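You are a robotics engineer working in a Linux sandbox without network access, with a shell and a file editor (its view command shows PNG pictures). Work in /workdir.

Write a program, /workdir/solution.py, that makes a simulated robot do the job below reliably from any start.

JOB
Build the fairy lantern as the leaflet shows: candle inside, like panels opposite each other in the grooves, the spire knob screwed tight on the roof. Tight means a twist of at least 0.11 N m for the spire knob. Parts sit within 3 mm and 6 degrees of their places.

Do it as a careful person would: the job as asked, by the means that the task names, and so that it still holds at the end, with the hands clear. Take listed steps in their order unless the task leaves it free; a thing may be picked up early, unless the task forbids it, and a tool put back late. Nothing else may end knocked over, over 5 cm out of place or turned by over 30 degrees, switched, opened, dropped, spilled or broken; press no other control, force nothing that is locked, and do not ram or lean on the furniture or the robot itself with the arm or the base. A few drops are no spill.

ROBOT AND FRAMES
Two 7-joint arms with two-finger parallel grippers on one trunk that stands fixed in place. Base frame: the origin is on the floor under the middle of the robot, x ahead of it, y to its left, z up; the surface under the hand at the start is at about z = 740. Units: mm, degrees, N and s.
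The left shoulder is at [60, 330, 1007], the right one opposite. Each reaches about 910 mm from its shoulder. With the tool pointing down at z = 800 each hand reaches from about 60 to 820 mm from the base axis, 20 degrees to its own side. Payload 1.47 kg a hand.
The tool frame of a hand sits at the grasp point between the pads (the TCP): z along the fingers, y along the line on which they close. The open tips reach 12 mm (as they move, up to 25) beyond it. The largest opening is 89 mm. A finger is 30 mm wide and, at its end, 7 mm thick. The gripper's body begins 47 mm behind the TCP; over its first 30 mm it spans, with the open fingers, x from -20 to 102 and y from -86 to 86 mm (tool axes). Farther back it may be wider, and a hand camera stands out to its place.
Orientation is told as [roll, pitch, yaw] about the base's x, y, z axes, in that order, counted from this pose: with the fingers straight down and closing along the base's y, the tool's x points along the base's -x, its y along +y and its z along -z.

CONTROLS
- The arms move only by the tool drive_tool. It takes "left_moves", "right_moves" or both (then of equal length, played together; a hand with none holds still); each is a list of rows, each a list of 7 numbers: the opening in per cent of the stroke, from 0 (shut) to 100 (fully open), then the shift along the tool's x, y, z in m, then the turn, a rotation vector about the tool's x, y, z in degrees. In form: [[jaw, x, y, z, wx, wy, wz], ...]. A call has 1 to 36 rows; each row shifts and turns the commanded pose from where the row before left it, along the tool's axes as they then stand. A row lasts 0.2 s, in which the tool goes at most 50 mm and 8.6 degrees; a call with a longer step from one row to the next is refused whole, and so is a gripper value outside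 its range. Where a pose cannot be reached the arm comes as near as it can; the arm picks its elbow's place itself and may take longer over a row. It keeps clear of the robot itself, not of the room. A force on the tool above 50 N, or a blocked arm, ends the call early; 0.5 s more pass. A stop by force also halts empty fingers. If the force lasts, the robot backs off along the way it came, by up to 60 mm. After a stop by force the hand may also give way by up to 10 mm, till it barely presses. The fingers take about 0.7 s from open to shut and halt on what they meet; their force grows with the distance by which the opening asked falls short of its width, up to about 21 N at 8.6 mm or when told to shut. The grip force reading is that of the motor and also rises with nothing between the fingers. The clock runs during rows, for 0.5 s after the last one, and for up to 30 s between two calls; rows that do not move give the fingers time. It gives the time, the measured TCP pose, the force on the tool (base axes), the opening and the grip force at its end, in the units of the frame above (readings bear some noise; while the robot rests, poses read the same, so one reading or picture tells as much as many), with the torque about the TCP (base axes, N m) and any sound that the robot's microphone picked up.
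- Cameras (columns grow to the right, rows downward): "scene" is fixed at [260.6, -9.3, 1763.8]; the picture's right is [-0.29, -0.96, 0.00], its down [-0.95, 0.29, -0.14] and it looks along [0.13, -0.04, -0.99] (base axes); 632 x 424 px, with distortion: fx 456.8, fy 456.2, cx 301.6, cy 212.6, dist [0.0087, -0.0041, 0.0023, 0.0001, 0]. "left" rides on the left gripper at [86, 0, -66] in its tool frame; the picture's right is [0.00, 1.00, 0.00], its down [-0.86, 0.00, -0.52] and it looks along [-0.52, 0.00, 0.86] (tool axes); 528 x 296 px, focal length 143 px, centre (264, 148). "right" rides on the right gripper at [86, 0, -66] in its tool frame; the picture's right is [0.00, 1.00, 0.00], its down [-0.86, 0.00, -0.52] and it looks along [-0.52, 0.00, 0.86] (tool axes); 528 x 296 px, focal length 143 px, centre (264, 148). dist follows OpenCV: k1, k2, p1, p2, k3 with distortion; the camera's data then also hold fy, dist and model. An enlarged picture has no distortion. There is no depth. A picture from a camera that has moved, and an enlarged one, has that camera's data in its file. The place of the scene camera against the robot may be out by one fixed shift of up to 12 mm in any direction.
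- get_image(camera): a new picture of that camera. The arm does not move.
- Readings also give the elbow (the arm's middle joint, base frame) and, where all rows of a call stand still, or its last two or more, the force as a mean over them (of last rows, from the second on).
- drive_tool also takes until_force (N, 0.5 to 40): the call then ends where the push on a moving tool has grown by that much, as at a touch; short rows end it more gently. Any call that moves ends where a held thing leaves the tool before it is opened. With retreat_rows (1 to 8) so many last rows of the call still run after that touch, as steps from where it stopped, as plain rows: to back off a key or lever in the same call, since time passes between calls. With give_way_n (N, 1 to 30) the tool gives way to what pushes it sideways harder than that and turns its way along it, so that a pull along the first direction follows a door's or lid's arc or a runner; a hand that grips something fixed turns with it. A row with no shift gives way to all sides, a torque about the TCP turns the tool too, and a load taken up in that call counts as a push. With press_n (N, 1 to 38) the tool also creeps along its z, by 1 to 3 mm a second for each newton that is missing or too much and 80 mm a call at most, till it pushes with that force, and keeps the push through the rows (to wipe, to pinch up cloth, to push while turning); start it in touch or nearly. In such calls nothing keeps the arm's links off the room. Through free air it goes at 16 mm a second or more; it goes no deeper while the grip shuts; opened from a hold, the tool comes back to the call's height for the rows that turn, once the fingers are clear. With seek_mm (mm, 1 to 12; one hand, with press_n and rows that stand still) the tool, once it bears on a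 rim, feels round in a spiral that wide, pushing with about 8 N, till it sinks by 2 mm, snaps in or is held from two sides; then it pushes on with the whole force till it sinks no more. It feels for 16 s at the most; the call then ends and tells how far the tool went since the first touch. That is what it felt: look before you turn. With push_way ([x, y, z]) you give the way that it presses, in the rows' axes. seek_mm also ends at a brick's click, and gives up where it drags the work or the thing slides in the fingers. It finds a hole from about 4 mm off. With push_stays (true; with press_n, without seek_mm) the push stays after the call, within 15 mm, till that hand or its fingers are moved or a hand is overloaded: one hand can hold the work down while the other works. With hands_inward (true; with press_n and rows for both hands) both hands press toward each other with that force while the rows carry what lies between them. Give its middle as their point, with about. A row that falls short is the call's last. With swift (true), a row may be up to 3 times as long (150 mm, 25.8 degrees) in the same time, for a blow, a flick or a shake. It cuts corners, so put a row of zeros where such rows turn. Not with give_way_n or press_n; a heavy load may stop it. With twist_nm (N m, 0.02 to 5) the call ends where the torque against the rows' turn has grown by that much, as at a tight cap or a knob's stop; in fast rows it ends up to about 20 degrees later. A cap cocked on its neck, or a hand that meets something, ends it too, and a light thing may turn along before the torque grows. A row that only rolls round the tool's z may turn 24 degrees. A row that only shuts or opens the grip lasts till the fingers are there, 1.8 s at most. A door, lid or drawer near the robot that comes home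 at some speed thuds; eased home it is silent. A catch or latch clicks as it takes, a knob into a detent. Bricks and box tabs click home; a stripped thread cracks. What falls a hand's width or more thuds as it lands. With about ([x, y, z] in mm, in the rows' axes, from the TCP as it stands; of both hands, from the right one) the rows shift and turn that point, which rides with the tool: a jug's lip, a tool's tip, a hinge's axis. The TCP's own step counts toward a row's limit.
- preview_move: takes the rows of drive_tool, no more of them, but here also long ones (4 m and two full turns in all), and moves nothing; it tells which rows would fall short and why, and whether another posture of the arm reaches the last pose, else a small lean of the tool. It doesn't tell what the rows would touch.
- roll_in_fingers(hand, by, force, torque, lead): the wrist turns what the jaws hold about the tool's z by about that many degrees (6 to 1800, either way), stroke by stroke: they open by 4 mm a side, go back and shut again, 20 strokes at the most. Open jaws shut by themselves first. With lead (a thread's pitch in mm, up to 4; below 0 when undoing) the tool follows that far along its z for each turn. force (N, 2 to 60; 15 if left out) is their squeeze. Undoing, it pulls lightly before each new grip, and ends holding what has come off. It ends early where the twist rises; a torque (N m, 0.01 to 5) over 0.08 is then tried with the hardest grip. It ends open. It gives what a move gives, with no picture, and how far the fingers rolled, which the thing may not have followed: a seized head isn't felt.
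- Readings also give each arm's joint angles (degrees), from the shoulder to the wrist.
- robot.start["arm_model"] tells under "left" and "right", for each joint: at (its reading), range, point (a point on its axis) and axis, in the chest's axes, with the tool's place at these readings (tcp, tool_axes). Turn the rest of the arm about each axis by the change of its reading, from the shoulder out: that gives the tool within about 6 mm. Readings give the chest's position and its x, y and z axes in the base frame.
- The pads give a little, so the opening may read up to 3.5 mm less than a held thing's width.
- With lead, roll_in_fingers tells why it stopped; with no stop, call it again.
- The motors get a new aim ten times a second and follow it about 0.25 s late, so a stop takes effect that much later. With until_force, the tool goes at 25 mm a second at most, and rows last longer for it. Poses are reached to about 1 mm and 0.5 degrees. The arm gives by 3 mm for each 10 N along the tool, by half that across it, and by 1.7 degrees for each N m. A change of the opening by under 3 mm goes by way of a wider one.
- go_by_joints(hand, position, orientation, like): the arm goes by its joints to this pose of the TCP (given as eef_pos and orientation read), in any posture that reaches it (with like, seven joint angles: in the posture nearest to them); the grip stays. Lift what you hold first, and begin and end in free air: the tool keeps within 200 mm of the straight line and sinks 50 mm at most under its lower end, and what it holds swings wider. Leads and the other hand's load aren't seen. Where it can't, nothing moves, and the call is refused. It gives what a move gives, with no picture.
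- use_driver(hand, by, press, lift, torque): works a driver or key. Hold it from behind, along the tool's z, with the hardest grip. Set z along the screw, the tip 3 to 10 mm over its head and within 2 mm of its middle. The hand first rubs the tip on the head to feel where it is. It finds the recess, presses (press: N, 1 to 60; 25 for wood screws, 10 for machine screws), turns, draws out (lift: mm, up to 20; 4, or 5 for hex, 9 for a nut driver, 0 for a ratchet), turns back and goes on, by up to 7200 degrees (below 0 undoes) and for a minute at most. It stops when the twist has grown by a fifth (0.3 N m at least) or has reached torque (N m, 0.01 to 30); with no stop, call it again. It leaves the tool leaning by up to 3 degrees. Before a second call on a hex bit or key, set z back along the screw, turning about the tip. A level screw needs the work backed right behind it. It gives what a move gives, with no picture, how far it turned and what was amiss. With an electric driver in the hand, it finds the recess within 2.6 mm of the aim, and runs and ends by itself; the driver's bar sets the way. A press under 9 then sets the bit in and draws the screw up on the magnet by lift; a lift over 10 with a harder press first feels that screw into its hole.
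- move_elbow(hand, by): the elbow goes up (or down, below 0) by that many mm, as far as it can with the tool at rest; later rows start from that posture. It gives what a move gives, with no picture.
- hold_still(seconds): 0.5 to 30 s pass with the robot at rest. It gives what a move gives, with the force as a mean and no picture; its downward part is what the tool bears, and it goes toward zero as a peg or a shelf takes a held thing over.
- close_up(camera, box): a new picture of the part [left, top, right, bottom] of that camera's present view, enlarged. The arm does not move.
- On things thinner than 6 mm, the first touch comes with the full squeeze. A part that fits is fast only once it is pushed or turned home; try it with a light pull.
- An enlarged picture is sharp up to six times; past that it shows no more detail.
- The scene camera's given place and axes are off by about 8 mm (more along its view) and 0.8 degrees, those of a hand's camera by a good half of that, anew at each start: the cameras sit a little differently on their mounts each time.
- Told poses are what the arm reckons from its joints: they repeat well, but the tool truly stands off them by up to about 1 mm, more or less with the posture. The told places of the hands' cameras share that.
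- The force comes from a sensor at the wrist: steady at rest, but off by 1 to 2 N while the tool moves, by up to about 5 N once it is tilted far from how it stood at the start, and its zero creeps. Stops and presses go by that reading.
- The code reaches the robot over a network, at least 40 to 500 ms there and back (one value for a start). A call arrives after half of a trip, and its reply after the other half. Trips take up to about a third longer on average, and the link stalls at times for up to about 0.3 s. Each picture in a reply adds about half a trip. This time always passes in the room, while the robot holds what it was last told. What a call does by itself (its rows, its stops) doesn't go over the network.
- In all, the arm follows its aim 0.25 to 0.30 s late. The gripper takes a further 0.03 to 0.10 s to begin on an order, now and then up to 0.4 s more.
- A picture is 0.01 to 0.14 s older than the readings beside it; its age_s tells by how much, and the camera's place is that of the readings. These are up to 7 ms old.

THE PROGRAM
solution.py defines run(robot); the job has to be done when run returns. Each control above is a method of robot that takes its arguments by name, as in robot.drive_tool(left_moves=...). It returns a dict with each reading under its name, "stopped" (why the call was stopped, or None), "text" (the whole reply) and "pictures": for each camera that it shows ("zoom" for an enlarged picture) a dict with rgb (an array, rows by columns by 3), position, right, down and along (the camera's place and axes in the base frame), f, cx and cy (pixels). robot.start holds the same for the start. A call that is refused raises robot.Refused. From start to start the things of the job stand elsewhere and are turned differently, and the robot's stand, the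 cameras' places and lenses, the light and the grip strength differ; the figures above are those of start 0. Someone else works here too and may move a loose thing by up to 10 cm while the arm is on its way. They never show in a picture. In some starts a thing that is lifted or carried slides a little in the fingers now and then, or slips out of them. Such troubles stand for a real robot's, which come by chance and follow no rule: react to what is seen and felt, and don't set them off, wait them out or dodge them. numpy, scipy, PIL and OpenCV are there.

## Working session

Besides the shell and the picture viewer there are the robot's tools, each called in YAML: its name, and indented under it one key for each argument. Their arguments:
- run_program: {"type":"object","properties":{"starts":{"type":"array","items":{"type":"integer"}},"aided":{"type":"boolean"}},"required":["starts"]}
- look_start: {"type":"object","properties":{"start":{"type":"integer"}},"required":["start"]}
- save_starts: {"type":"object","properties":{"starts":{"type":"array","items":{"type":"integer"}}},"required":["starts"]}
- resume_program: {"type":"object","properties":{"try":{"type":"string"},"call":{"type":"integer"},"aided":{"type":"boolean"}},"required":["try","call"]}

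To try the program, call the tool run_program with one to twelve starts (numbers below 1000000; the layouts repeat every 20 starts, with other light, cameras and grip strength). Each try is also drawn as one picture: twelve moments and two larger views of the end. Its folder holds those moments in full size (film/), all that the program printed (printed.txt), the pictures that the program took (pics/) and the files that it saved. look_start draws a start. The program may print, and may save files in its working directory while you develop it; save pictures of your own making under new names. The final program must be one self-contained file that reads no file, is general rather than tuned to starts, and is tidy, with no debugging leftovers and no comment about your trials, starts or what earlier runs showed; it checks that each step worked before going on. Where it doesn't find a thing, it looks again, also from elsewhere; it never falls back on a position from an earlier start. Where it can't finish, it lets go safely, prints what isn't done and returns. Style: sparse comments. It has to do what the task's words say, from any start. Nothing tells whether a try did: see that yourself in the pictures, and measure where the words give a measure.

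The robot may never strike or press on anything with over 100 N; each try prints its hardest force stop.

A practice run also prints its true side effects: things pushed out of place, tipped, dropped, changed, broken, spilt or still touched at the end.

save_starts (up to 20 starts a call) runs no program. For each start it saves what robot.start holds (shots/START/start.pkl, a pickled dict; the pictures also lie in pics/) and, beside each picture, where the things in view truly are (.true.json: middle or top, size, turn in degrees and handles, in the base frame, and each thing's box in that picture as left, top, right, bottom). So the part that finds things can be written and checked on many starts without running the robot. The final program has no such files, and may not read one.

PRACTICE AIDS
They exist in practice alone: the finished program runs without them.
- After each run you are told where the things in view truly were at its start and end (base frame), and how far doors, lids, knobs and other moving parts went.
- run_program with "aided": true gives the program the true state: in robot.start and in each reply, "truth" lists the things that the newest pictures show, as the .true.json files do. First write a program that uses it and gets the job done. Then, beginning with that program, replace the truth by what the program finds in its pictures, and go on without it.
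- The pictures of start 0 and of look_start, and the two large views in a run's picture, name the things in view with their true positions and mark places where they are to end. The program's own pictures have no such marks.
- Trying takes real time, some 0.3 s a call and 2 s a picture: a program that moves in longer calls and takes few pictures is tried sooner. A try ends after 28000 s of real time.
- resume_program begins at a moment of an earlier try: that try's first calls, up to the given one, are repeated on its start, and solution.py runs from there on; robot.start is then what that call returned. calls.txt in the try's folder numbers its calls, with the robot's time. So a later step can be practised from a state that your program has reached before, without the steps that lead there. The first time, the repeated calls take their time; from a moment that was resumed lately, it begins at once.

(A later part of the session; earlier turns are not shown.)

```bash
cd /workdir; cat dev/src/a_head.py dev/src/b_shapes.py dev/src/d_arm.py
```

```text
"""Builds the fairy lantern: candle, posts, moon panels, star panels, roof, spire knob.

Poses are 4x4 matrices in the base frame (mm). A part's own frame has its origin at the
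middle of its foot and z up its height.
"""
import collections
import contextlib
import functools
import itertools

import cv2
import numpy as np
from scipy.ndimage import maximum_filter1d
from scipy.spatial import ConvexHull
from scipy.spatial.transform import Rotation

TABLE_Z, BOARD_THICKNESS = 740.0, 11.0
X, Y, Z = np.eye(3)
DOWN = np.diag([-1.0, 1.0, -1.0])


class Trouble(Exception):
    """A step cannot go on as planned."""


class OutOfReach(Trouble):
    """An arm does not get to a pose."""


class Lost(Trouble):
    """A part has to be looked for again."""

    def __init__(self, part, why):
        super().__init__(f"a {part.kind.name} {why}")
        self.part = part


# ---------------------------------------------------------------- geometry

def norm(v):
    return np.linalg.norm(v, axis=-1)


def dot(a, b):
    return np.sum(a * b, axis=-1)


def unit(v):
    v = np.asarray(v, float)
    return v / np.maximum(norm(v), 1e-9)[..., None]


def wrap(angle, period=360.0):
    return (angle + period / 2) % period - period / 2


def rot(degrees):
    return cv2.Rodrigues(np.radians(np.asarray(degrees, float)))[0]


def rotvec(R):
    return Rotation.from_matrix(R[:3, :3]).as_rotvec(degrees=True)


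def rot_between(a, b):
    return rot(unit(np.cross(a, b)) * angle_between(a, b))


def angle_between(a, b):
    return np.degrees(np.arctan2(norm(np.cross(a, b)), np.dot(a, b)))


def heading(v):
    return np.degrees(np.arctan2(v[1], v[0]))


def pose(p=(0, 0, 0), R=np.eye(3)):
    T = np.eye(4)
    T[:3, :3], T[:3, 3] = R, p
    return T


def inv(T):
    return np.linalg.inv(T)


def carry(T, points):
    return np.asarray(points, float) @ T[:3, :3].T + T[:3, 3]


def shifted(T, by):
    return pose(T[:3, 3] + by, T[:3, :3])


def at_height(T, z):
    return shifted(T, Z * (z - T[2, 3]))


def twisted(T, twist, about):
    """T shifted by twist[:3] and turned by twist[3:] (degrees) about a point."""
    R = rot(twist[3:])
    return pose(about + twist[:3] - R @ about, R) @ T


def lean(T):
    return angle_between(T[:3, 2], Z)


def tool_axes(yaw, pitch=0.0):
    """Fingers down; a positive pitch tips the hand so that its camera rises."""
    return rot(Z * yaw) @ rot(Y * pitch) @ DOWN


def yaw_and_tip(R):
    tip = rot_between(-Z, R[:3, 2])
    return heading(-tip.T @ R[:3, 0]), rotvec(tip)


# ---------------------------------------------------------------- shapes

def prism(profile, middle=(0, 0)):
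    """Corners of a convex solid with rectangular sections (half x, half y, z)."""
    return np.array([(middle[0] + i * a, middle[1] + j * b, z)
                     for a, b, z in profile for i in (-1, 1) for j in (-1, 1)], float)


def square(profile, middle=(0, 0)):
    return prism([(a, a, z) for a, z in profile], middle)


def lathe(profile, sides=32):
    turn = np.arange(sides) * 2 * np.pi / sides
    return np.array([(r * np.cos(t), r * np.sin(t), z) for r, z in profile for t in turn])


class Shape:
    """A union of convex solids, with sample points along its edges.

    Marks are the corners of dark holes in upward faces, given anticlockwise.
    """

    def __init__(self, solids, spacing=2.5, marks=()):
        self.corners = np.vstack(solids)
        self.middle = (self.corners.min(0) + self.corners.max(0)) / 2
        self.radius = norm(self.corners - self.middle).max()
        planes, edges = [], []
        for corners in solids:
            hull = ConvexHull(corners)
            planes.append(np.unique(hull.equations.round(5) + 0.0, axis=0))
            normals = hull.equations[:, :3]
            for i, others in enumerate(hull.neighbors):
                for k, j in enumerate(others):
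                    if i < j and normals[i] @ normals[j] < 0.9995:
                        a, b = corners[np.delete(hull.simplices[i], k)]
                        edges.append((a, b, normals[i], normals[j], np.zeros(3)))
        for ring in marks:
            for a, b in zip(ring, np.roll(ring, -1, 0)):
                edges.append((a, b, Z, Z, unit(np.cross(Z, b - a))))
        self.planes = np.vstack(planes)
        self.first_plane = np.cumsum([0] + [len(p) for p in planes[:-1]])
        rows = []
        for a, b, n1, n2, hole in edges:
            count = max(1, round(norm(b - a) / spacing))
            along = (np.arange(count)[:, None] + 0.5) / count
            shared = np.r_[unit(b - a), n1, n2, hole, norm(b - a) / count]
            rows.append(np.c_[a + (b - a) * along, np.tile(shared, (count, 1))])
        rows = np.vstack(rows)
        self.point, self.tangent, self.face1, self.face2, self.hole = np.split(rows[:, :15], 5, 1)
        self.length = rows[:, 15]
        self.is_mark = self.hole.any(1)
        self.is_crease = self.is_mark | (dot(self.face1, self.face2) < 0.85)
        self.outward = np.where(self.is_mark[:, None], self.hole, self.face1 + self.face2)

    def edges_from(self, eye):
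        """For each sample: the sight line, the way across the edge, and how many of its faces show."""
        sight = unit(self.point - eye)
        across = unit(np.cross(self.tangent, sight))
        across *= np.sign(dot(across, self.outward))[..., None]
        return sight, across, (dot(sight, self.face1) < 0) * 1 + (dot(sight, self.face2) < 0)

    def blocks(self, eye, points):
        """Whether the shape lies on the lines from the eye to the points (own frame)."""
        blocked = norm(np.cross(unit(points - eye), self.middle - eye)) < self.radius
        if blocked.any():
            start = self.planes[:, :3] @ eye + self.planes[:, 3]
            slope = (points[blocked] - eye) @ self.planes[:, :3].T + 1e-12
            t = -start / slope
            enter = np.maximum.reduceat(np.where(slope < 0, t, 0.0), self.first_plane, 1)
            leave = np.minimum.reduceat(np.where(slope > 0, t, 1.0), self.first_plane, 1)
            blocked[blocked] = (np.maximum(enter, 0) < np.minimum(leave, 1)).any(1)
        return blocked

    def distance(self, points):
        """A lower bound of the points' distance from the shape, below 0 inside."""
        side = points @ self.planes[:, :3].T + self.planes[:, 3]
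        return np.maximum.reduceat(side, self.first_plane, 1).min(1)


class Kind(Shape):
    """A kind of part.

    Symmetry is the turn about z that leaves it the same, 0 if it is round. The rough solid and the
    main colours are what a search looks for. Cut-outs are points (y, z) that tell which way up it is.
    """

    def __init__(self, name, symmetry, solids, rough, main_colours, other_colours=(), cutouts=(), **options):
        super().__init__(solids, **options)
        self.name, self.symmetry, self.height = name, symmetry, self.corners[:, 2].max()
        self.main_colours, self.colours = main_colours, main_colours + other_colours
        self.rough = Shape([rough], spacing=self.radius / 3)
        self.cutouts = np.array([(0, side * y, z) for y, z in cutouts for side in (-1, 1)])
        self.flip = pose(Z * self.height, rot(X * 180))


QUADRANTS = np.array([(1, 1), (-1, 1), (-1, -1), (1, -1)])
POST_PITCH, TENON, RECESS_DEPTH, ROOF_TOP = 85.0, 10.0, 6.0, 60.0

BASE = Kind("base", 90, [square([(65, 0), (65, 2), (63, 6)]), square([(59, 6), (59, 20)])],
            square([(59, 6), (59, 20)]), ("green",), ("brown", "tile"),
            marks=[np.c_[q * POST_PITCH / 2 + QUADRANTS * 5.45, [20] * 4] for q in QUADRANTS])
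POST = Kind("post", 90,
            [square([(3.4, 0), (5, 1.6), (5, 118.4), (3.4, 120)])]
            + [square([(2.4, 10), (3.4, 11), (3.4, 109), (2.4, 110)], q * 5.65) for q in QUADRANTS],
            square([(9, 10), (9, 115)]), ("green",), spacing=2.0)
MOON, STAR = (Kind(name, 180, [prism([(1.6, 34.3, 0), (1.6, 37.3, 3), (1.6, 37.3, 99)])],
                   prism([(1.5, 37, 12), (1.5, 37, 99)]), (colour,), cutouts=cutouts, spacing=1.5)
              for name, colour, cutouts in (("moon panel", "purple", ((3, 36), (8, 37), (14, 41))),
                                            ("star panel", "amber", ((0, 65), (9, 37), (14, 56)))))
CANDLE = Kind("candle", 0,
              [lathe([(16.7, 0), (18.5, 1.8), (18.5, 35), (16.7, 37)]),
               lathe([(2.2, 37), (4, 41.7), (2.8, 47.8), (0.5, 53)], 16)],
              lathe([(18.5, 0), (18.5, 37)], 8), ("cream", "glare"), ("amber",), spacing=1.5)
KNOB = Kind("spire knob", 0,
            [lathe([(11.9, 0), (13.6, 1.7), (13.6, 13.6), (4.4, 18.4)]),
             lathe([(3.1, 18.4), (6.4, 24.6), (0.7, 38)], 16)],
            lathe([(13.5, 0), (13.5, 14), (3, 30)], 8), ("amber",), ("glare",), spacing=1.2)
ROOF = Kind("roof", 90,
            [square([(61, 0), (61, 14)]), square([(58, 14), (15, 40)]), square([(15, 40), (15, 59.4), (14.4, 60)]),
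             lathe([(3, 60), (3, 67), (2.2, 68)], 12)],
            square([(58, 14), (15, 40)]), ("tile",), ("green", "amber"))


def tip_reach(opening):
    """How far the finger tips stand beyond the TCP; they swing on 55 mm links."""
    return np.sqrt(55.0 ** 2 - (opening / 2 - 8.9) ** 2) - 30.0


@functools.lru_cache(None)
def fingers(opening):
    """Both fingers in the tool frame, for a whole number of mm."""
    tip, half = tip_reach(opening), opening / 2
    sections = ((15, 8, tip, 8, tip - 46), (10, 15, tip - 10, 15, tip - 46), (16, 22, tip - 36, 45, -75))
    return Shape([np.array([(i * a, side * (half + j * thick), z) for thick, z in ((t0, z0), (t1, z1))
                            for i in (-1, 1) for j in (0, 1)])
                  for a, t0, z0, t1, z1 in sections for side in (-1, 1)], spacing=8)


HAND = Shape([prism([(22, 50, -47), (40, 55, -90), (50, 55, -150), (50, 55, -260)]),
              prism([(25, 24, -47), (25, 24, -110)], (85, 0))], spacing=15)
COLUMN = Shape([lathe([(64, 0), (64, 340)], 16)], spacing=30)
# ---------------------------------------------------------------- arms

STROKE, STRAIGHT_ELBOW = 88.8, 23.0
ROOM = np.array([1, 1.5, 1, 1.5, 1, 1.5, 1])
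MOUNT = pose((86, 0, -66), rot(-Y * 31.13) @ rot(Z * 90))


class Linkage:
    """One arm's kinematics, for choosing postures."""

    def __init__(self, model, chest):
        self.at = np.array(model["at"], float)
        self.points = np.array(model["point"], float) + chest
        self.axes = unit(model["axis"])
        self.limits = np.array(model["range"], float)
        self.limits[3, 0] = STRAIGHT_ELBOW
        self.tool = pose(np.array(model["tcp"]) + chest, np.array(model["tool_axes"]).T)
        self.sense = np.sign(self.axes[0, 2])

    def bearing(self, T):
        return heading(T[:3, 3] - self.points[0])

    def forward(self, joints):
        T, points, axes = np.eye(4), [], []
        for point, axis, angle in zip(self.points, self.axes, joints - self.at):
            points.append(carry(T, point))
            axes.append(T[:3, :3] @ axis)
            R = rot(axis * angle)
            T = T @ pose(point - R @ point, R)
        return T @ self.tool, np.array(points), np.array(axes)

    def posture(self, T):
        """Elbow-up joint angles for a tool pose, and their least margin to the limits."""
        bearing, yaw = self.bearing(T), yaw_and_tip(T)[0]
        joints = np.array([self.sense * bearing, 5, 0, 120, 0, 55, wrap(self.sense * (bearing - yaw) + 180)])
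        ease = np.array([1, 1, 0.3, 1, 0.7, 1, 1])
        for _ in range(60):
            now, points, axes = self.forward(joints)
            error = np.r_[T[:3, 3] - now[:3, 3], 300 * np.radians(rotvec(T[:3, :3] @ now[:3, :3].T))]
            if norm(error) < 0.5:
                joints[6] = wrap(joints[6])
                return joints, (np.minimum(joints - self.limits[:, 0], self.limits[:, 1] - joints) * ROOM).min()
            J = np.r_[np.cross(axes, now[:3, 3] - points).T, 300 * axes.T] * ease
            step = np.degrees(ease * (J.T @ np.linalg.solve(J @ J.T + 400 * np.eye(6), error)))
            joints = joints + step * min(1, 20 / np.abs(step).max())
        return joints, -180.0


class Arm:
    """`aim` is the commanded pose of the tool, `hold` the pose of its load in the tool's frame."""

    def __init__(self, robot, side):
        self.robot, self.side = robot, side
        self.linkage = Linkage(robot.start["arm_model"][side], np.array(robot.start["chest position"]))
        self.mount = MOUNT.copy()
        self.balance = np.ones(3)
        self.read(robot.start)
        self.aim, self.jaw = self.tool, STROKE
        self.load, self.hold, self.width, self.parked = None, None, 0.0, False
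        self.outward = np.sign(self.linkage.points[0, 1])

    def read(self, reply):
        if self.side + "_eef_pos" in reply:
            def get(name):
                return np.array(reply[f"{self.side}_{name}"], float)
            turn = Rotation.from_euler("xyz", get("orientation"), degrees=True).as_matrix()
            self.tool = pose(get("eef_pos"), turn @ DOWN)
            self.force, self.moment = get("wrist_force"), get("moment")
            self.opening, self.joints, self.elbow = float(get("opening")), get("joint angles"), get("elbow")
        return reply

    def row(self, step=np.eye(4)):
        return [float(v) for v in (min(100, 100 * self.jaw / STROKE), *step[:3, 3] / 1000, *rotvec(step))]

    def drive(self, rows, **options):
        """Plays the rows; returns why they were stopped, or None."""
        for first in range(0, len(rows), 36):
            moves = {self.side + "_moves": rows[first:first + 36]}
            stopped = self.read(self.robot.drive_tool(**moves, **options))["stopped"]
            if stopped:
                self.aim = self.tool
                return stopped
        return None

    def line(self, start, goal, joints, step):
        """Poses along a straight line, turning the way round that the last joint allows."""
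        (yaw0, tip0), (yaw1, tip1) = yaw_and_tip(start), yaw_and_tip(goal)
        shift, turn = goal[:3, 3] - start[:3, 3], wrap(yaw1 - yaw0)
        if abs(turn) > 15 or norm(shift[:2]) > 40:
            end = self.linkage.posture(goal)[0]
            swing = wrap(self.linkage.bearing(goal) - self.linkage.bearing(start))
            allowed = swing - self.linkage.sense * (end[6] - joints[6])
            turn, joints = allowed + wrap(turn - allowed), end
        count = int(np.ceil(max(norm(shift) / step, (abs(turn) + norm(tip1 - tip0)) / 8, 1e-3)))
        return [pose(start[:3, 3] + s * shift, rot(tip0 + s * (tip1 - tip0)) @ tool_axes(yaw0 + s * turn))
                for s in np.arange(1, count + 1) / count], joints

    def move(self, *goals, step=40.0, rest=0, **options):
        path, joints = [self.aim], self.joints
        for goal in goals:
            more, joints = self.line(path[-1], goal, joints, step)
            path += more
        self.aim = path[-1]
        rows = [self.row(inv(a) @ b) for a, b in zip(path, path[1:])]
        stopped = self.drive(rows + [self.row()] * rest, **options)
        if self.off(self.aim) > (1.0 if rest else 12):
            self.aim = self.tool
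        return stopped

    def off(self, goal):
        """How far the tool is from a pose, a degree counting as 1.5 mm."""
        return max(norm(self.tool[:3, 3] - goal[:3, 3]), 1.5 * norm(rotvec(inv(goal) @ self.tool)))

    def feel(self, goal, force=6.0):
        """Goes straight toward a pose until the tool touches something; returns whether it did."""
        start, way = self.aim, unit(goal[:3, 3] - self.aim[:3, 3])
        touched = self.move(shifted(start, goal[:3, 3] - start[:3, 3]), step=5, until_force=force)
        if touched:
            self.aim = shifted(start, way * (way @ (self.tool[:3, 3] - start[:3, 3])))
        return bool(touched)

    def press(self):
        """Presses down lightly and gives way sideways, so that a chamfer can lead the load in."""
        self.drive([self.row()] * 14, press_n=8, give_way_n=1.5, push_way=(-self.aim[2, :3]).tolist())
        self.aim = self.tool

    def swing(self, goal):
        """Goes by joints into the elbow-up posture."""
        angles = Rotation.from_matrix(goal[:3, :3] @ DOWN).as_euler("xyz", degrees=True)
        self.read(self.robot.go_by_joints(hand=self.side, position=goal[:3, 3].tolist(), orientation=angles.tolist(),
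                                          like=self.linkage.posture(goal)[0].tolist()))
        self.aim = goal if self.off(goal) < 4 else self.tool

    def grip(self, opening):
        self.jaw = opening
        self.drive([self.row()] * 2)

    def aiming_at(self, point, distance, yaw, pitch=0.0):
        """The tool pose that puts the point in the middle of the picture."""
        R = tool_axes(yaw, pitch)
        return pose(point - R @ carry(self.mount, Z * distance), R)

    def look(self, points, margin=12.0):
        """A picture, enlarged to hold the points with that margin (mm) round them."""
        whole = self.robot.start["pictures"][self.side]
        size = np.array(whole["rgb"].shape[1::-1], float)
        seen = carry(inv(self.tool @ self.mount), points)
        depth = np.maximum(seen[:, 2:], 20)
        pixels = seen[:, :2] / depth * whole["f"] + (whole["cx"], whole["cy"])
        low = np.clip(pixels - margin * whole["f"] / depth, 0, size).min(0)
        high = np.clip(pixels + margin * whole["f"] / depth, 0, size).max(0)
        half = size / 2 * np.clip(((high - low) / size).max(), 1 / 6, 0.98)
        middle = np.clip((low + high) / 2, half, size - half)
        box = np.r_[middle - half, middle + half].round().astype(int).tolist()
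        return View(self, self.read(self.robot.close_up(camera=self.side, box=box))["pictures"]["zoom"])
```

```bash
cd /workdir; cat dev/src/e_bench.py
```

```text
# ---------------------------------------------------------------- the bench

HIGH = 1090.0
BENCH = (120, 780, -600, 560)
STATIONS = {"left": ((500, 380), (350, 230), (500, 80)), "right": ((430, -370), (500, -220), (360, -70))}
NUMBERS = {ROOF: 1, POST: 4, MOON: 2, STAR: 2, KNOB: 1, CANDLE: 1}
RACK_DEPTH = {POST: 11.0, MOON: 17.0, STAR: 17.0}
SURE, FOUND, GLIMPSED = 0.72, 0.5, 0.3
NEVER = 1000.0


class Part:
    """A part where it was last seen; `place` is where it belongs on the base, once it is built in."""

    def __init__(self, kind, T):
        self.kind, self.pose, self.place, self.origin = kind, T, None, T

    @property
    def middle(self):
        return carry(self.pose, self.kind.middle)

    @property
    def corners(self):
        return carry(self.pose, self.kind.corners)


def gap(a, A, b, B):
    """About the distance between two placed shapes."""
    rough = norm(carry(A, a.middle) - carry(B, b.middle)) - a.radius - b.radius
    if rough > 60:
        return rough
    between = inv(A) @ B
    return min(a.distance(carry(between, b.point)).min(), b.distance(carry(inv(between), a.point)).min())


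def turns(kind):
    """The turns that leave a part as it is."""
    round_z = [pose(R=rot(Z * angle)) for angle in range(0, 360, kind.symmetry or 30)]
    return round_z + [kind.flip @ turn for turn in round_z if kind is POST]


def resting(kind, R, z):
    return pose(Z * (z - (kind.corners @ R[2]).min()), R)


def right_way_up(kind, T, views):
    """A post is the same either way up; a fallen panel shows which is its foot by its cut-outs."""
    def solid(S):
        points = carry(S, kind.cutouts)
        return sum(sample(view.map(kind.colours), view.project(points)).sum() for view in views)

    if kind is POST:
        return min(T, T @ kind.flip, key=lean)
    return min(T, T @ kind.flip, key=solid) if len(kind.cutouts) and lean(T) > 30 else T


def turned_over(kind, T, tilt, count):
    """An upright pose tilted in `count` directions about the part's body."""
    body = carry(T, kind.rough.middle)
    return [twisted(T, np.r_[0, 0, 0, rot(Z * 360 * k / count) @ X * tilt], body) for k in range(count)]


class Bench:
    """Knows what stands where, and takes the arms about between it."""

    def __init__(self, robot):
        self.robot, self.arms = robot, [Arm(robot, "left"), Arm(robot, "right")]
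        self.base, self.parts, self.board, self.board_z = None, [], None, TABLE_Z + BOARD_THICKNESS
        self.mirages = []
        feet = [arm.linkage.points[0, :2] for arm in self.arms] + [(-40, 0)]
        self.fixtures = [(COLUMN, pose((*foot, TABLE_Z))) for foot in feet]

    def partner(self, arm):
        return self.arms[arm is self.arms[0]]

    def others(self, *but):
        for arm in self.arms:
            if arm.load:
                arm.load.pose = arm.tool @ arm.hold
        for part in self.parts:
            if part.place is not None:
                part.pose = self.base.pose @ part.place
        return [(part.kind, part.pose) for part in self.parts if part not in but]

    def setting(self, kind, part, T):
        """What hides a loose part at a pose, and what moves with it, as options of a fit."""
        built = [other for other in self.parts if other.place is not None and kind is BASE]
        return dict(others=self.others(part, *built), riders=[(other.kind, other.place) for other in built],
                    sunk=RACK_DEPTH.get(kind, 0) * (lean(T) < 45))

    # ------------------------------------------------------------ moving

    def cost(self, arm, T, opening, but=None):
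        """How awkward a tool pose is: near a joint's limit, an obstacle or the other arm, or behind the board."""
        hand = (fingers(round(opening)), HAND)
        corners = carry(T, np.vstack([piece.corners for piece in hand]))
        if corners[:, 2].min() < TABLE_Z:
            return NEVER
        gaps = [min(gap(piece, T, shape, S) for piece in hand)
                for shape, S in self.others(but, arm.load) + self.fixtures]
        gaps = np.array(gaps + [corners[:, 2].min() - TABLE_Z])
        margin = arm.linkage.posture(T)[1] if gaps.min() > 0 else 0
        if margin < 5:
            return NEVER
        other = self.partner(arm)
        parked = np.linspace(other.linkage.points[0], self.parking(other)[:3, 3], 12)
        room = norm((carry(T, [(0, 0, 0), (0, 0, -250)])[:, None] - parked)[..., :2]).min()
        outward = norm((T @ arm.mount)[:2, 3] - self.base.pose[:2, 3]) - norm(T[:2, 3] - self.base.pose[:2, 3])
        across = -arm.outward * arm.linkage.bearing(T) - 55
        back = carry(self.board[1], self.board[0].corners)[:, 0].max() if self.board else BENCH[1]
        behind = (corners[:, 0] - back - 0.3 * (corners[:, 2] - TABLE_Z)).max()
        excess = np.maximum(0, [(45 - margin) / 6, (200 - room) / 3.5, across / 6, behind / 8])
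        return 20 * np.exp(-gaps / 8).sum() + excess @ excess + 0.04 * outward

    def clear_heights(self, arm, way, floor, reach):
        """For each pose, the height at which the hand and its load pass over what stands within reach of them."""
        carried = [fingers(round(arm.width) if arm.load else 0).point, HAND.point]
        if arm.load:
            carried.append(carry(arm.hold, arm.load.kind.point[::5]))
        points = np.array([carry(at_height(T, 0), np.vstack(carried)) for T in way])
        top = np.full(points.shape[:2], floor)
        self.others()
        for part in self.parts:
            if part is not arm.load:
                may_move = part.place is None and part.kind not in (BASE, *RACK_DEPTH)
                radius = norm((part.corners - part.middle)[:, :2]).max() + max(reach, 110 * may_move)
                near = norm((points - part.middle)[..., :2]) < radius
                top[near] = np.maximum(top[near], part.corners[:, 2].max())
        return (top - points[..., 2]).max(1) + 25

    def low_way(self, arm, way):
        """Carries a load no higher than it has to go."""
        all_known = len(self.parts) > sum(NUMBERS.values())
        heights = self.clear_heights(arm, way, self.board_z + (20 if all_known else POST.height), 30)
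        heights = maximum_filter1d(heights, 3)
        heights[[0, -1]] = np.maximum(heights[[0, -1]], (way[0][2, 3], way[-1][2, 3]))
        heights = np.minimum(np.maximum.accumulate(heights), np.maximum.accumulate(heights[::-1])[::-1])
        return list(map(at_height, way, heights))

    def travel(self, arm, goal):
        """Up, across and down, with the other arm out of the way."""
        if not self.partner(arm).parked:
            self.park(self.partner(arm))
        self.cross(arm, goal)

    def cross(self, arm, goal):
        """Goes straight, or by joints where that keeps the elbow from wandering."""
        def way():
            return [arm.aim] + arm.line(arm.aim, goal, arm.joints, 25)[0]

        def above(T, room=0):
            return at_height(T, max(T[2, 3], clear + room))

        arm.parked, clear = False, self.clear_heights(arm, way(), TABLE_Z + 100, 200).max()
        joints, margin = arm.linkage.posture(above(goal, 50))
        far = not arm.load and margin > 10 and np.abs(joints - arm.joints).max() > 70
        for by_joints in (far, not far):
            try:
                if by_joints:
                    if arm.aim[2, 3] < clear + 49:
                        arm.move(above(arm.aim, 50))
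                    arm.swing(above(goal, 50))
                    stopped = arm.move(goal, rest=2)
                elif arm.load:
                    stopped = arm.move(*self.low_way(arm, way()), goal, rest=2, step=30)
                else:
                    stopped = arm.move(above(arm.aim), above(goal), goal, rest=2, step=45)
            except self.robot.Refused:
                continue
            self.check_grip(arm)
            if not stopped and arm.off(goal) < 8:
                return
            arm.aim = arm.tool
        raise OutOfReach(f"the {arm.side} arm does not reach its goal")

    def check_grip(self, arm):
        if arm.load and arm.opening < max(arm.jaw + 1.2, arm.width - 6):
            self.others()
            part, arm.load = arm.load, None
            raise Lost(part, "slipped out of the fingers")

    def parking(self, arm):
        if arm.outward > 0:
            return pose((430, 620, HIGH), tool_axes(180))
        return pose((520, min(-340, self.base.pose[1, 3] - 430) if self.base else -340, HIGH), tool_axes(180))

    def park(self, arm):
        self.cross(arm, self.parking(arm))
        arm.parked = True

    def wake(self):
        for arm in self.arms:
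            arm.move(at_height(arm.tool, HIGH))
            arm.swing(self.parking(arm))
            arm.parked = True

    # ------------------------------------------------------------ looking

    def pictures(self, arm, viewpoints, points, margin=20.0):
        """Yields a view of the points from each viewpoint that the arm gets to."""
        if not arm.load:
            arm.jaw = STROKE
        for T in viewpoints:
            if arm.linkage.posture(T)[1] >= 5:
                with contextlib.suppress(OutOfReach):
                    self.travel(arm, T)
                    yield arm.look(points, margin)

    def survey(self):
        """Pictures of the whole bench from above."""
        return [view for arm in self.arms for x, y in STATIONS[arm.side]
                for view in self.pictures(arm, [arm.aiming_at(np.array([x, y, TABLE_Z]), 430, 90, 30)],
                                          prism([(330, 200, TABLE_Z)], (450, y - 20)), 0)]

    def look_round(self, arm, part, points, count=2, distance=270.0):
        """Views of the points from viewpoints that show a part from different sides."""
        options, others = [], self.others(part, arm.load)
        outline = carry(part.pose, part.kind.rough.point)
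        for yaw, pitch in itertools.product(range(15, 360, 30), (0, 30, -15)):
            T = arm.aiming_at(part.middle, distance, yaw, pitch)
            eye, hidden = (T @ arm.mount)[:3, 3], np.zeros(len(outline), bool)
            for shape, S in others:
                hidden |= shape.blocks(carry(inv(S), eye), carry(inv(S), outline))
            turn = abs(wrap(yaw - yaw_and_tip(arm.aim)[0]))
            cost = self.cost(arm, T, STROKE) + 20 * hidden.mean() + 0.01 * turn + 12 * bool(pitch)
            options.append((cost, eye - part.middle, T))
        chosen = []
        for cost, side, T in sorted(options, key=lambda option: option[0]):
            if cost < NEVER and all(angle_between(side, earlier) > 28 for earlier, _ in chosen):
                chosen.append((side, T))
        views = list(itertools.islice(self.pictures(arm, [T for _, T in chosen[:count + 2]], points), count))
        if not views:
            raise Trouble(f"a {part.kind.name} cannot be seen from near")
        return views

    def rests(self, kind, fallen):
        """The poses in which a loose part may rest, apart from where."""
        levels = [self.board_z + 2 * (kind in RACK_DEPTH)] + [TABLE_Z] * (kind.symmetry == 0)
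        if kind.symmetry == 0:
            attitudes = [np.eye(3)] + [rot(Z * yaw) @ rot(X * 90) for yaw in range(0, 360, 60)]
        else:
            attitudes = [rot(Z * yaw) for yaw in range(0, kind.symmetry, 30 if kind is POST else 10)]
        if fallen:
            levels = [TABLE_Z, self.board_z, self.board_z + 10, self.board_z + BASE.height]
            edges = {POST: [np.eye(3)], ROOF: [np.eye(3), rot(Z * 45)]}.get(kind, [np.eye(3), rot(X * 90)])
            attitudes += [rot(Z * yaw) @ rot(Y * tilt) @ edge for edge in edges if kind.symmetry
                          for tilt in (20, 40, 60, 75, 90) for yaw in range(0, 360 if tilt < 90 else 180, 15)]
        return [resting(kind, R, z) for R in attitudes for z in levels]

    def recognise(self, kind, guess, views, but=None):
        """The best fit of a loose part near a guess, which may have it turned wrongly."""
        views = [view for view in views if view.shows(carry(guess, kind.rough.corners)).mean() > 0.4] or views
        options, others = self.setting(kind, but, guess), []
        freedom = [10, 10, 10, 15, 15, 15] if lean(guess) > 8 else [10, 10, 5, 4, 4, 15]
        if kind.symmetry == 0:
            upright = pose(carry(guess, kind.rough.middle) - kind.rough.middle)
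            others = [upright, *turned_over(kind, upright, 35, 6), *turned_over(kind, upright, 90, 10)]
            freedom = [10, 10, 10, 20, 20, 20]
        elif kind is POST:
            others = [guess @ pose(R=rot(Z * yaw)) for yaw in (22, 45, 68)]
        fit = best_fit(kind, [guess], views, freedom, **options)
        if others and fit.score < SURE:
            fit = best_fit(kind, [fit.pose, *others], views, freedom, **options)
        fit.pose = right_way_up(kind, fit.pose, views)
        return fit

    def spot(self, kind, views, count, region=BENCH, lost=None, guesses=()):
        """The poses of up to `count` parts of a kind that are not known yet, best first."""
        known, fallen = self.setting(kind, lost, np.eye(4))["others"], lost not in (None, self.base)

        def is_new(T):
            return all(shape.distance(carry(inv(S) @ T, [kind.rough.middle]))[0] > (8 if shape is kind else 1.5)
                       for shape, S in known)

        def trust(fit):
            doubts = sum(norm(carry(fit.pose, kind.middle) - spot) < 20 for spot in self.mirages)
            return fit.score - 0.15 * (doubts + (fallen and len(fit.scores) == 1))

        candidates = [T for _, T in search(kind, views, self.rests(kind, fallen), region, known) if is_new(T)]
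        fits = [self.recognise(kind, T, views, lost) for T in [*guesses, *candidates[:count + 3 + 6 * fallen]]]
        ranked = sorted(((trust(fit), fit.pose) for fit in fits if trust(fit) > FOUND and is_new(fit.pose)),
                        key=lambda entry: -entry[0])
        return [T for _, T in apart(ranked, kind, 15)[:count]]

    def take_stock(self, views):
        for kind, number in NUMBERS.items():
            missing = number - sum(part.kind is kind for part in self.parts)
            if missing:
                self.parts += [Part(kind, T) for T in self.spot(kind, views, missing)]

    def examine(self, arm, part):
        """Measures a loose part from near; returns the views."""
        views = self.look_round(arm, part, part.corners)
        fit = self.recognise(part.kind, part.pose, views, part)
        if fit.score < FOUND or fit.scores.min() < 0.45 * fit.score:
            self.mirages.append(part.middle)
            raise Lost(part, "is not where it was")
        part.pose = fit.pose
        return views

    def find_again(self, part, guesses=()):
        """Looks round where a part was, then over the whole bench."""
        (x, y), before = part.middle[:2], part.pose
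        arm = min(self.arms, key=lambda arm: abs(y - 0.8 * arm.linkage.points[0, 1]) + 400 * bool(arm.load))
        part.pose = pose((x, y, self.board_z), rot(Z * heading(before[:3, 0])))
        views = self.look_round(arm, part, prism([(150, 150, self.board_z + 20)], (x, y)), count=3, distance=330)
        found = self.spot(part.kind, views, 1, (x - 190, x + 190, y - 190, y + 190), part, guesses)
        found = found or self.spot(part.kind, self.survey(), 1, lost=part)
        if not found:
            self.mirages.clear()
            raise Lost(part, "is nowhere to be seen")
        part.pose = found[0]
        if part is self.base:
            part.pose = max((found[0] @ turn for turn in turns(BASE)), key=lambda T: T[:3, 0] @ before[:3, 0])

    # ------------------------------------------------------------ getting to know the bench

    def explore(self):
        self.wake()
        for _ in range(2):
            views = self.survey()
            for arm in self.arms:
                arm.balance = board_balance([view for view in views if view.arm is arm])
            found = self.spot(BASE, views, 1)
            if found:
                break
        else:
            raise Trouble("the base is nowhere to be seen")
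        self.base = Part(BASE, found[0])
        self.parts.append(self.base)
        for arm in self.arms[::-1]:
            self.calibrate(arm)
        self.board_z = self.base.pose[2, 3]
        self.take_stock(views)
        self.board = find_board(views, self.base.pose)
        self.fixtures.append(self.board)
        self.fixtures += self.racks()

    def racks(self):
        """The racks of the posts and of the panels, as blocks round the feet of what stands in them."""
        feet = collections.defaultdict(list)
        for part in self.parts:
            if part.kind in RACK_DEPTH and lean(part.pose) < 15:
                depth, half = RACK_DEPTH[part.kind], part.kind.corners.max(0) + 10
                foot = pose((*part.pose[:2, 3], self.board_z), rot(Z * heading(part.pose[:3, 0])))
                feet[depth].append(carry(foot, prism([(max(half[0], 19), half[1], z) for z in (-5, depth)])))
        return [(Shape([np.vstack(corners)], spacing=8), np.eye(4)) for corners in feet.values()]

    def calibrate(self, arm):
        """Finds how the camera sits on the hand, from views of the base at many turns of the wrist."""
        for _ in range(3):
            top, viewpoints = carry(self.base.pose, Z * BASE.height), []
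            for turn, pitch, distance, aside in ((45, 0, 220, 0), (135, 0, 200, 110), (135, 0, 200, -110),
                                                 (130, 0, 85, 0), (130, 30, 140, 0), (230, 30, 140, 0),
                                                 (225, 0, 220, 0), (310, 0, 85, 0)):
                R = tool_axes(arm.linkage.bearing(pose(top)) + arm.outward * turn, pitch)
                viewpoints.append(pose(top + R @ (0, aside, -distance), R))
            views = list(self.pictures(arm, viewpoints, self.base.corners))
            level = pose(self.base.pose[:3, 3], rot(Z * wrap(heading(self.base.pose[:3, 0]), 90)))
            arm.mount = MOUNT
            fit = Fit(BASE, level, views, [20, 20, 10, 0.1, 0.1, 10], spread=7, calibrate=True)
            if abs(fit.pose[2, 3] - self.board_z) < 4:
                arm.mount = MOUNT
                fit = Fit(BASE, at_height(fit.pose, self.board_z), views, [20, 20, 0.2, 0.1, 0.1, 10], spread=7,
                          calibrate=True)
            if fit.scores.min() > FOUND:
                self.base.pose = fit.pose
                return
            arm.mount = MOUNT
            self.find_again(self.base)
        raise Trouble(f"the {arm.side} camera does not show the base well")


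def board_balance(views):
    """Channel gains that make the board grey: it is the bluest of the bright things."""
    pixels = np.vstack([view.rgb[::3, ::3].reshape(-1, 3) for view in views]) + 1
    pixels = pixels[(pixels.min(1) > np.percentile(pixels.min(1), 60)) & (pixels.max(1) < 250)]
    blueness = pixels[:, 2] / pixels[:, 0]
    pixels = pixels[blueness > 0.96 * np.percentile(blueness, 90)]
    return np.median(pixels[:, 1:2] / pixels, axis=0)


def find_board(views, base):
    """The board as a box: the bright grey patch round the base."""
    step, z = 2.0, base[2, 3]
    grid = np.mgrid[BENCH[0]:BENCH[1]:step, BENCH[2]:BENCH[3]:step, z:z + 1].transpose(1, 2, 3, 0)[:, :, 0]
    votes = np.zeros(grid.shape[:2])
    for view in views:
        pixels = view.project(grid)
        inside = ((pixels > 0) & (pixels < view.size - 1)).all(-1)
        bright = sample(view.rgb[..., 2], pixels) > 0.55 * np.median(view.rgb[..., 0])
        votes += inside * bright * (sample(view.map(("grey",)), pixels) - 0.5)
    _, labels = cv2.connectedComponents(cv2.morphologyEx((votes > 0.1).astype(np.uint8), cv2.MORPH_OPEN, np.ones((3, 3))))
    near = labels[(norm(grid - base[:3, 3]) < 130) & (labels > 0)]
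    patch = grid[labels == np.bincount(near, minlength=1).argmax()][:, :2]
    middle, size, angle = cv2.minAreaRect(patch.astype(np.float32))
    box = prism([(size[0] / 2 + 3, size[1] / 2 + 3, height) for height in (TABLE_Z - 5, z)])
    return Shape([box], spacing=4), pose((*middle, 0), rot(Z * angle))
```

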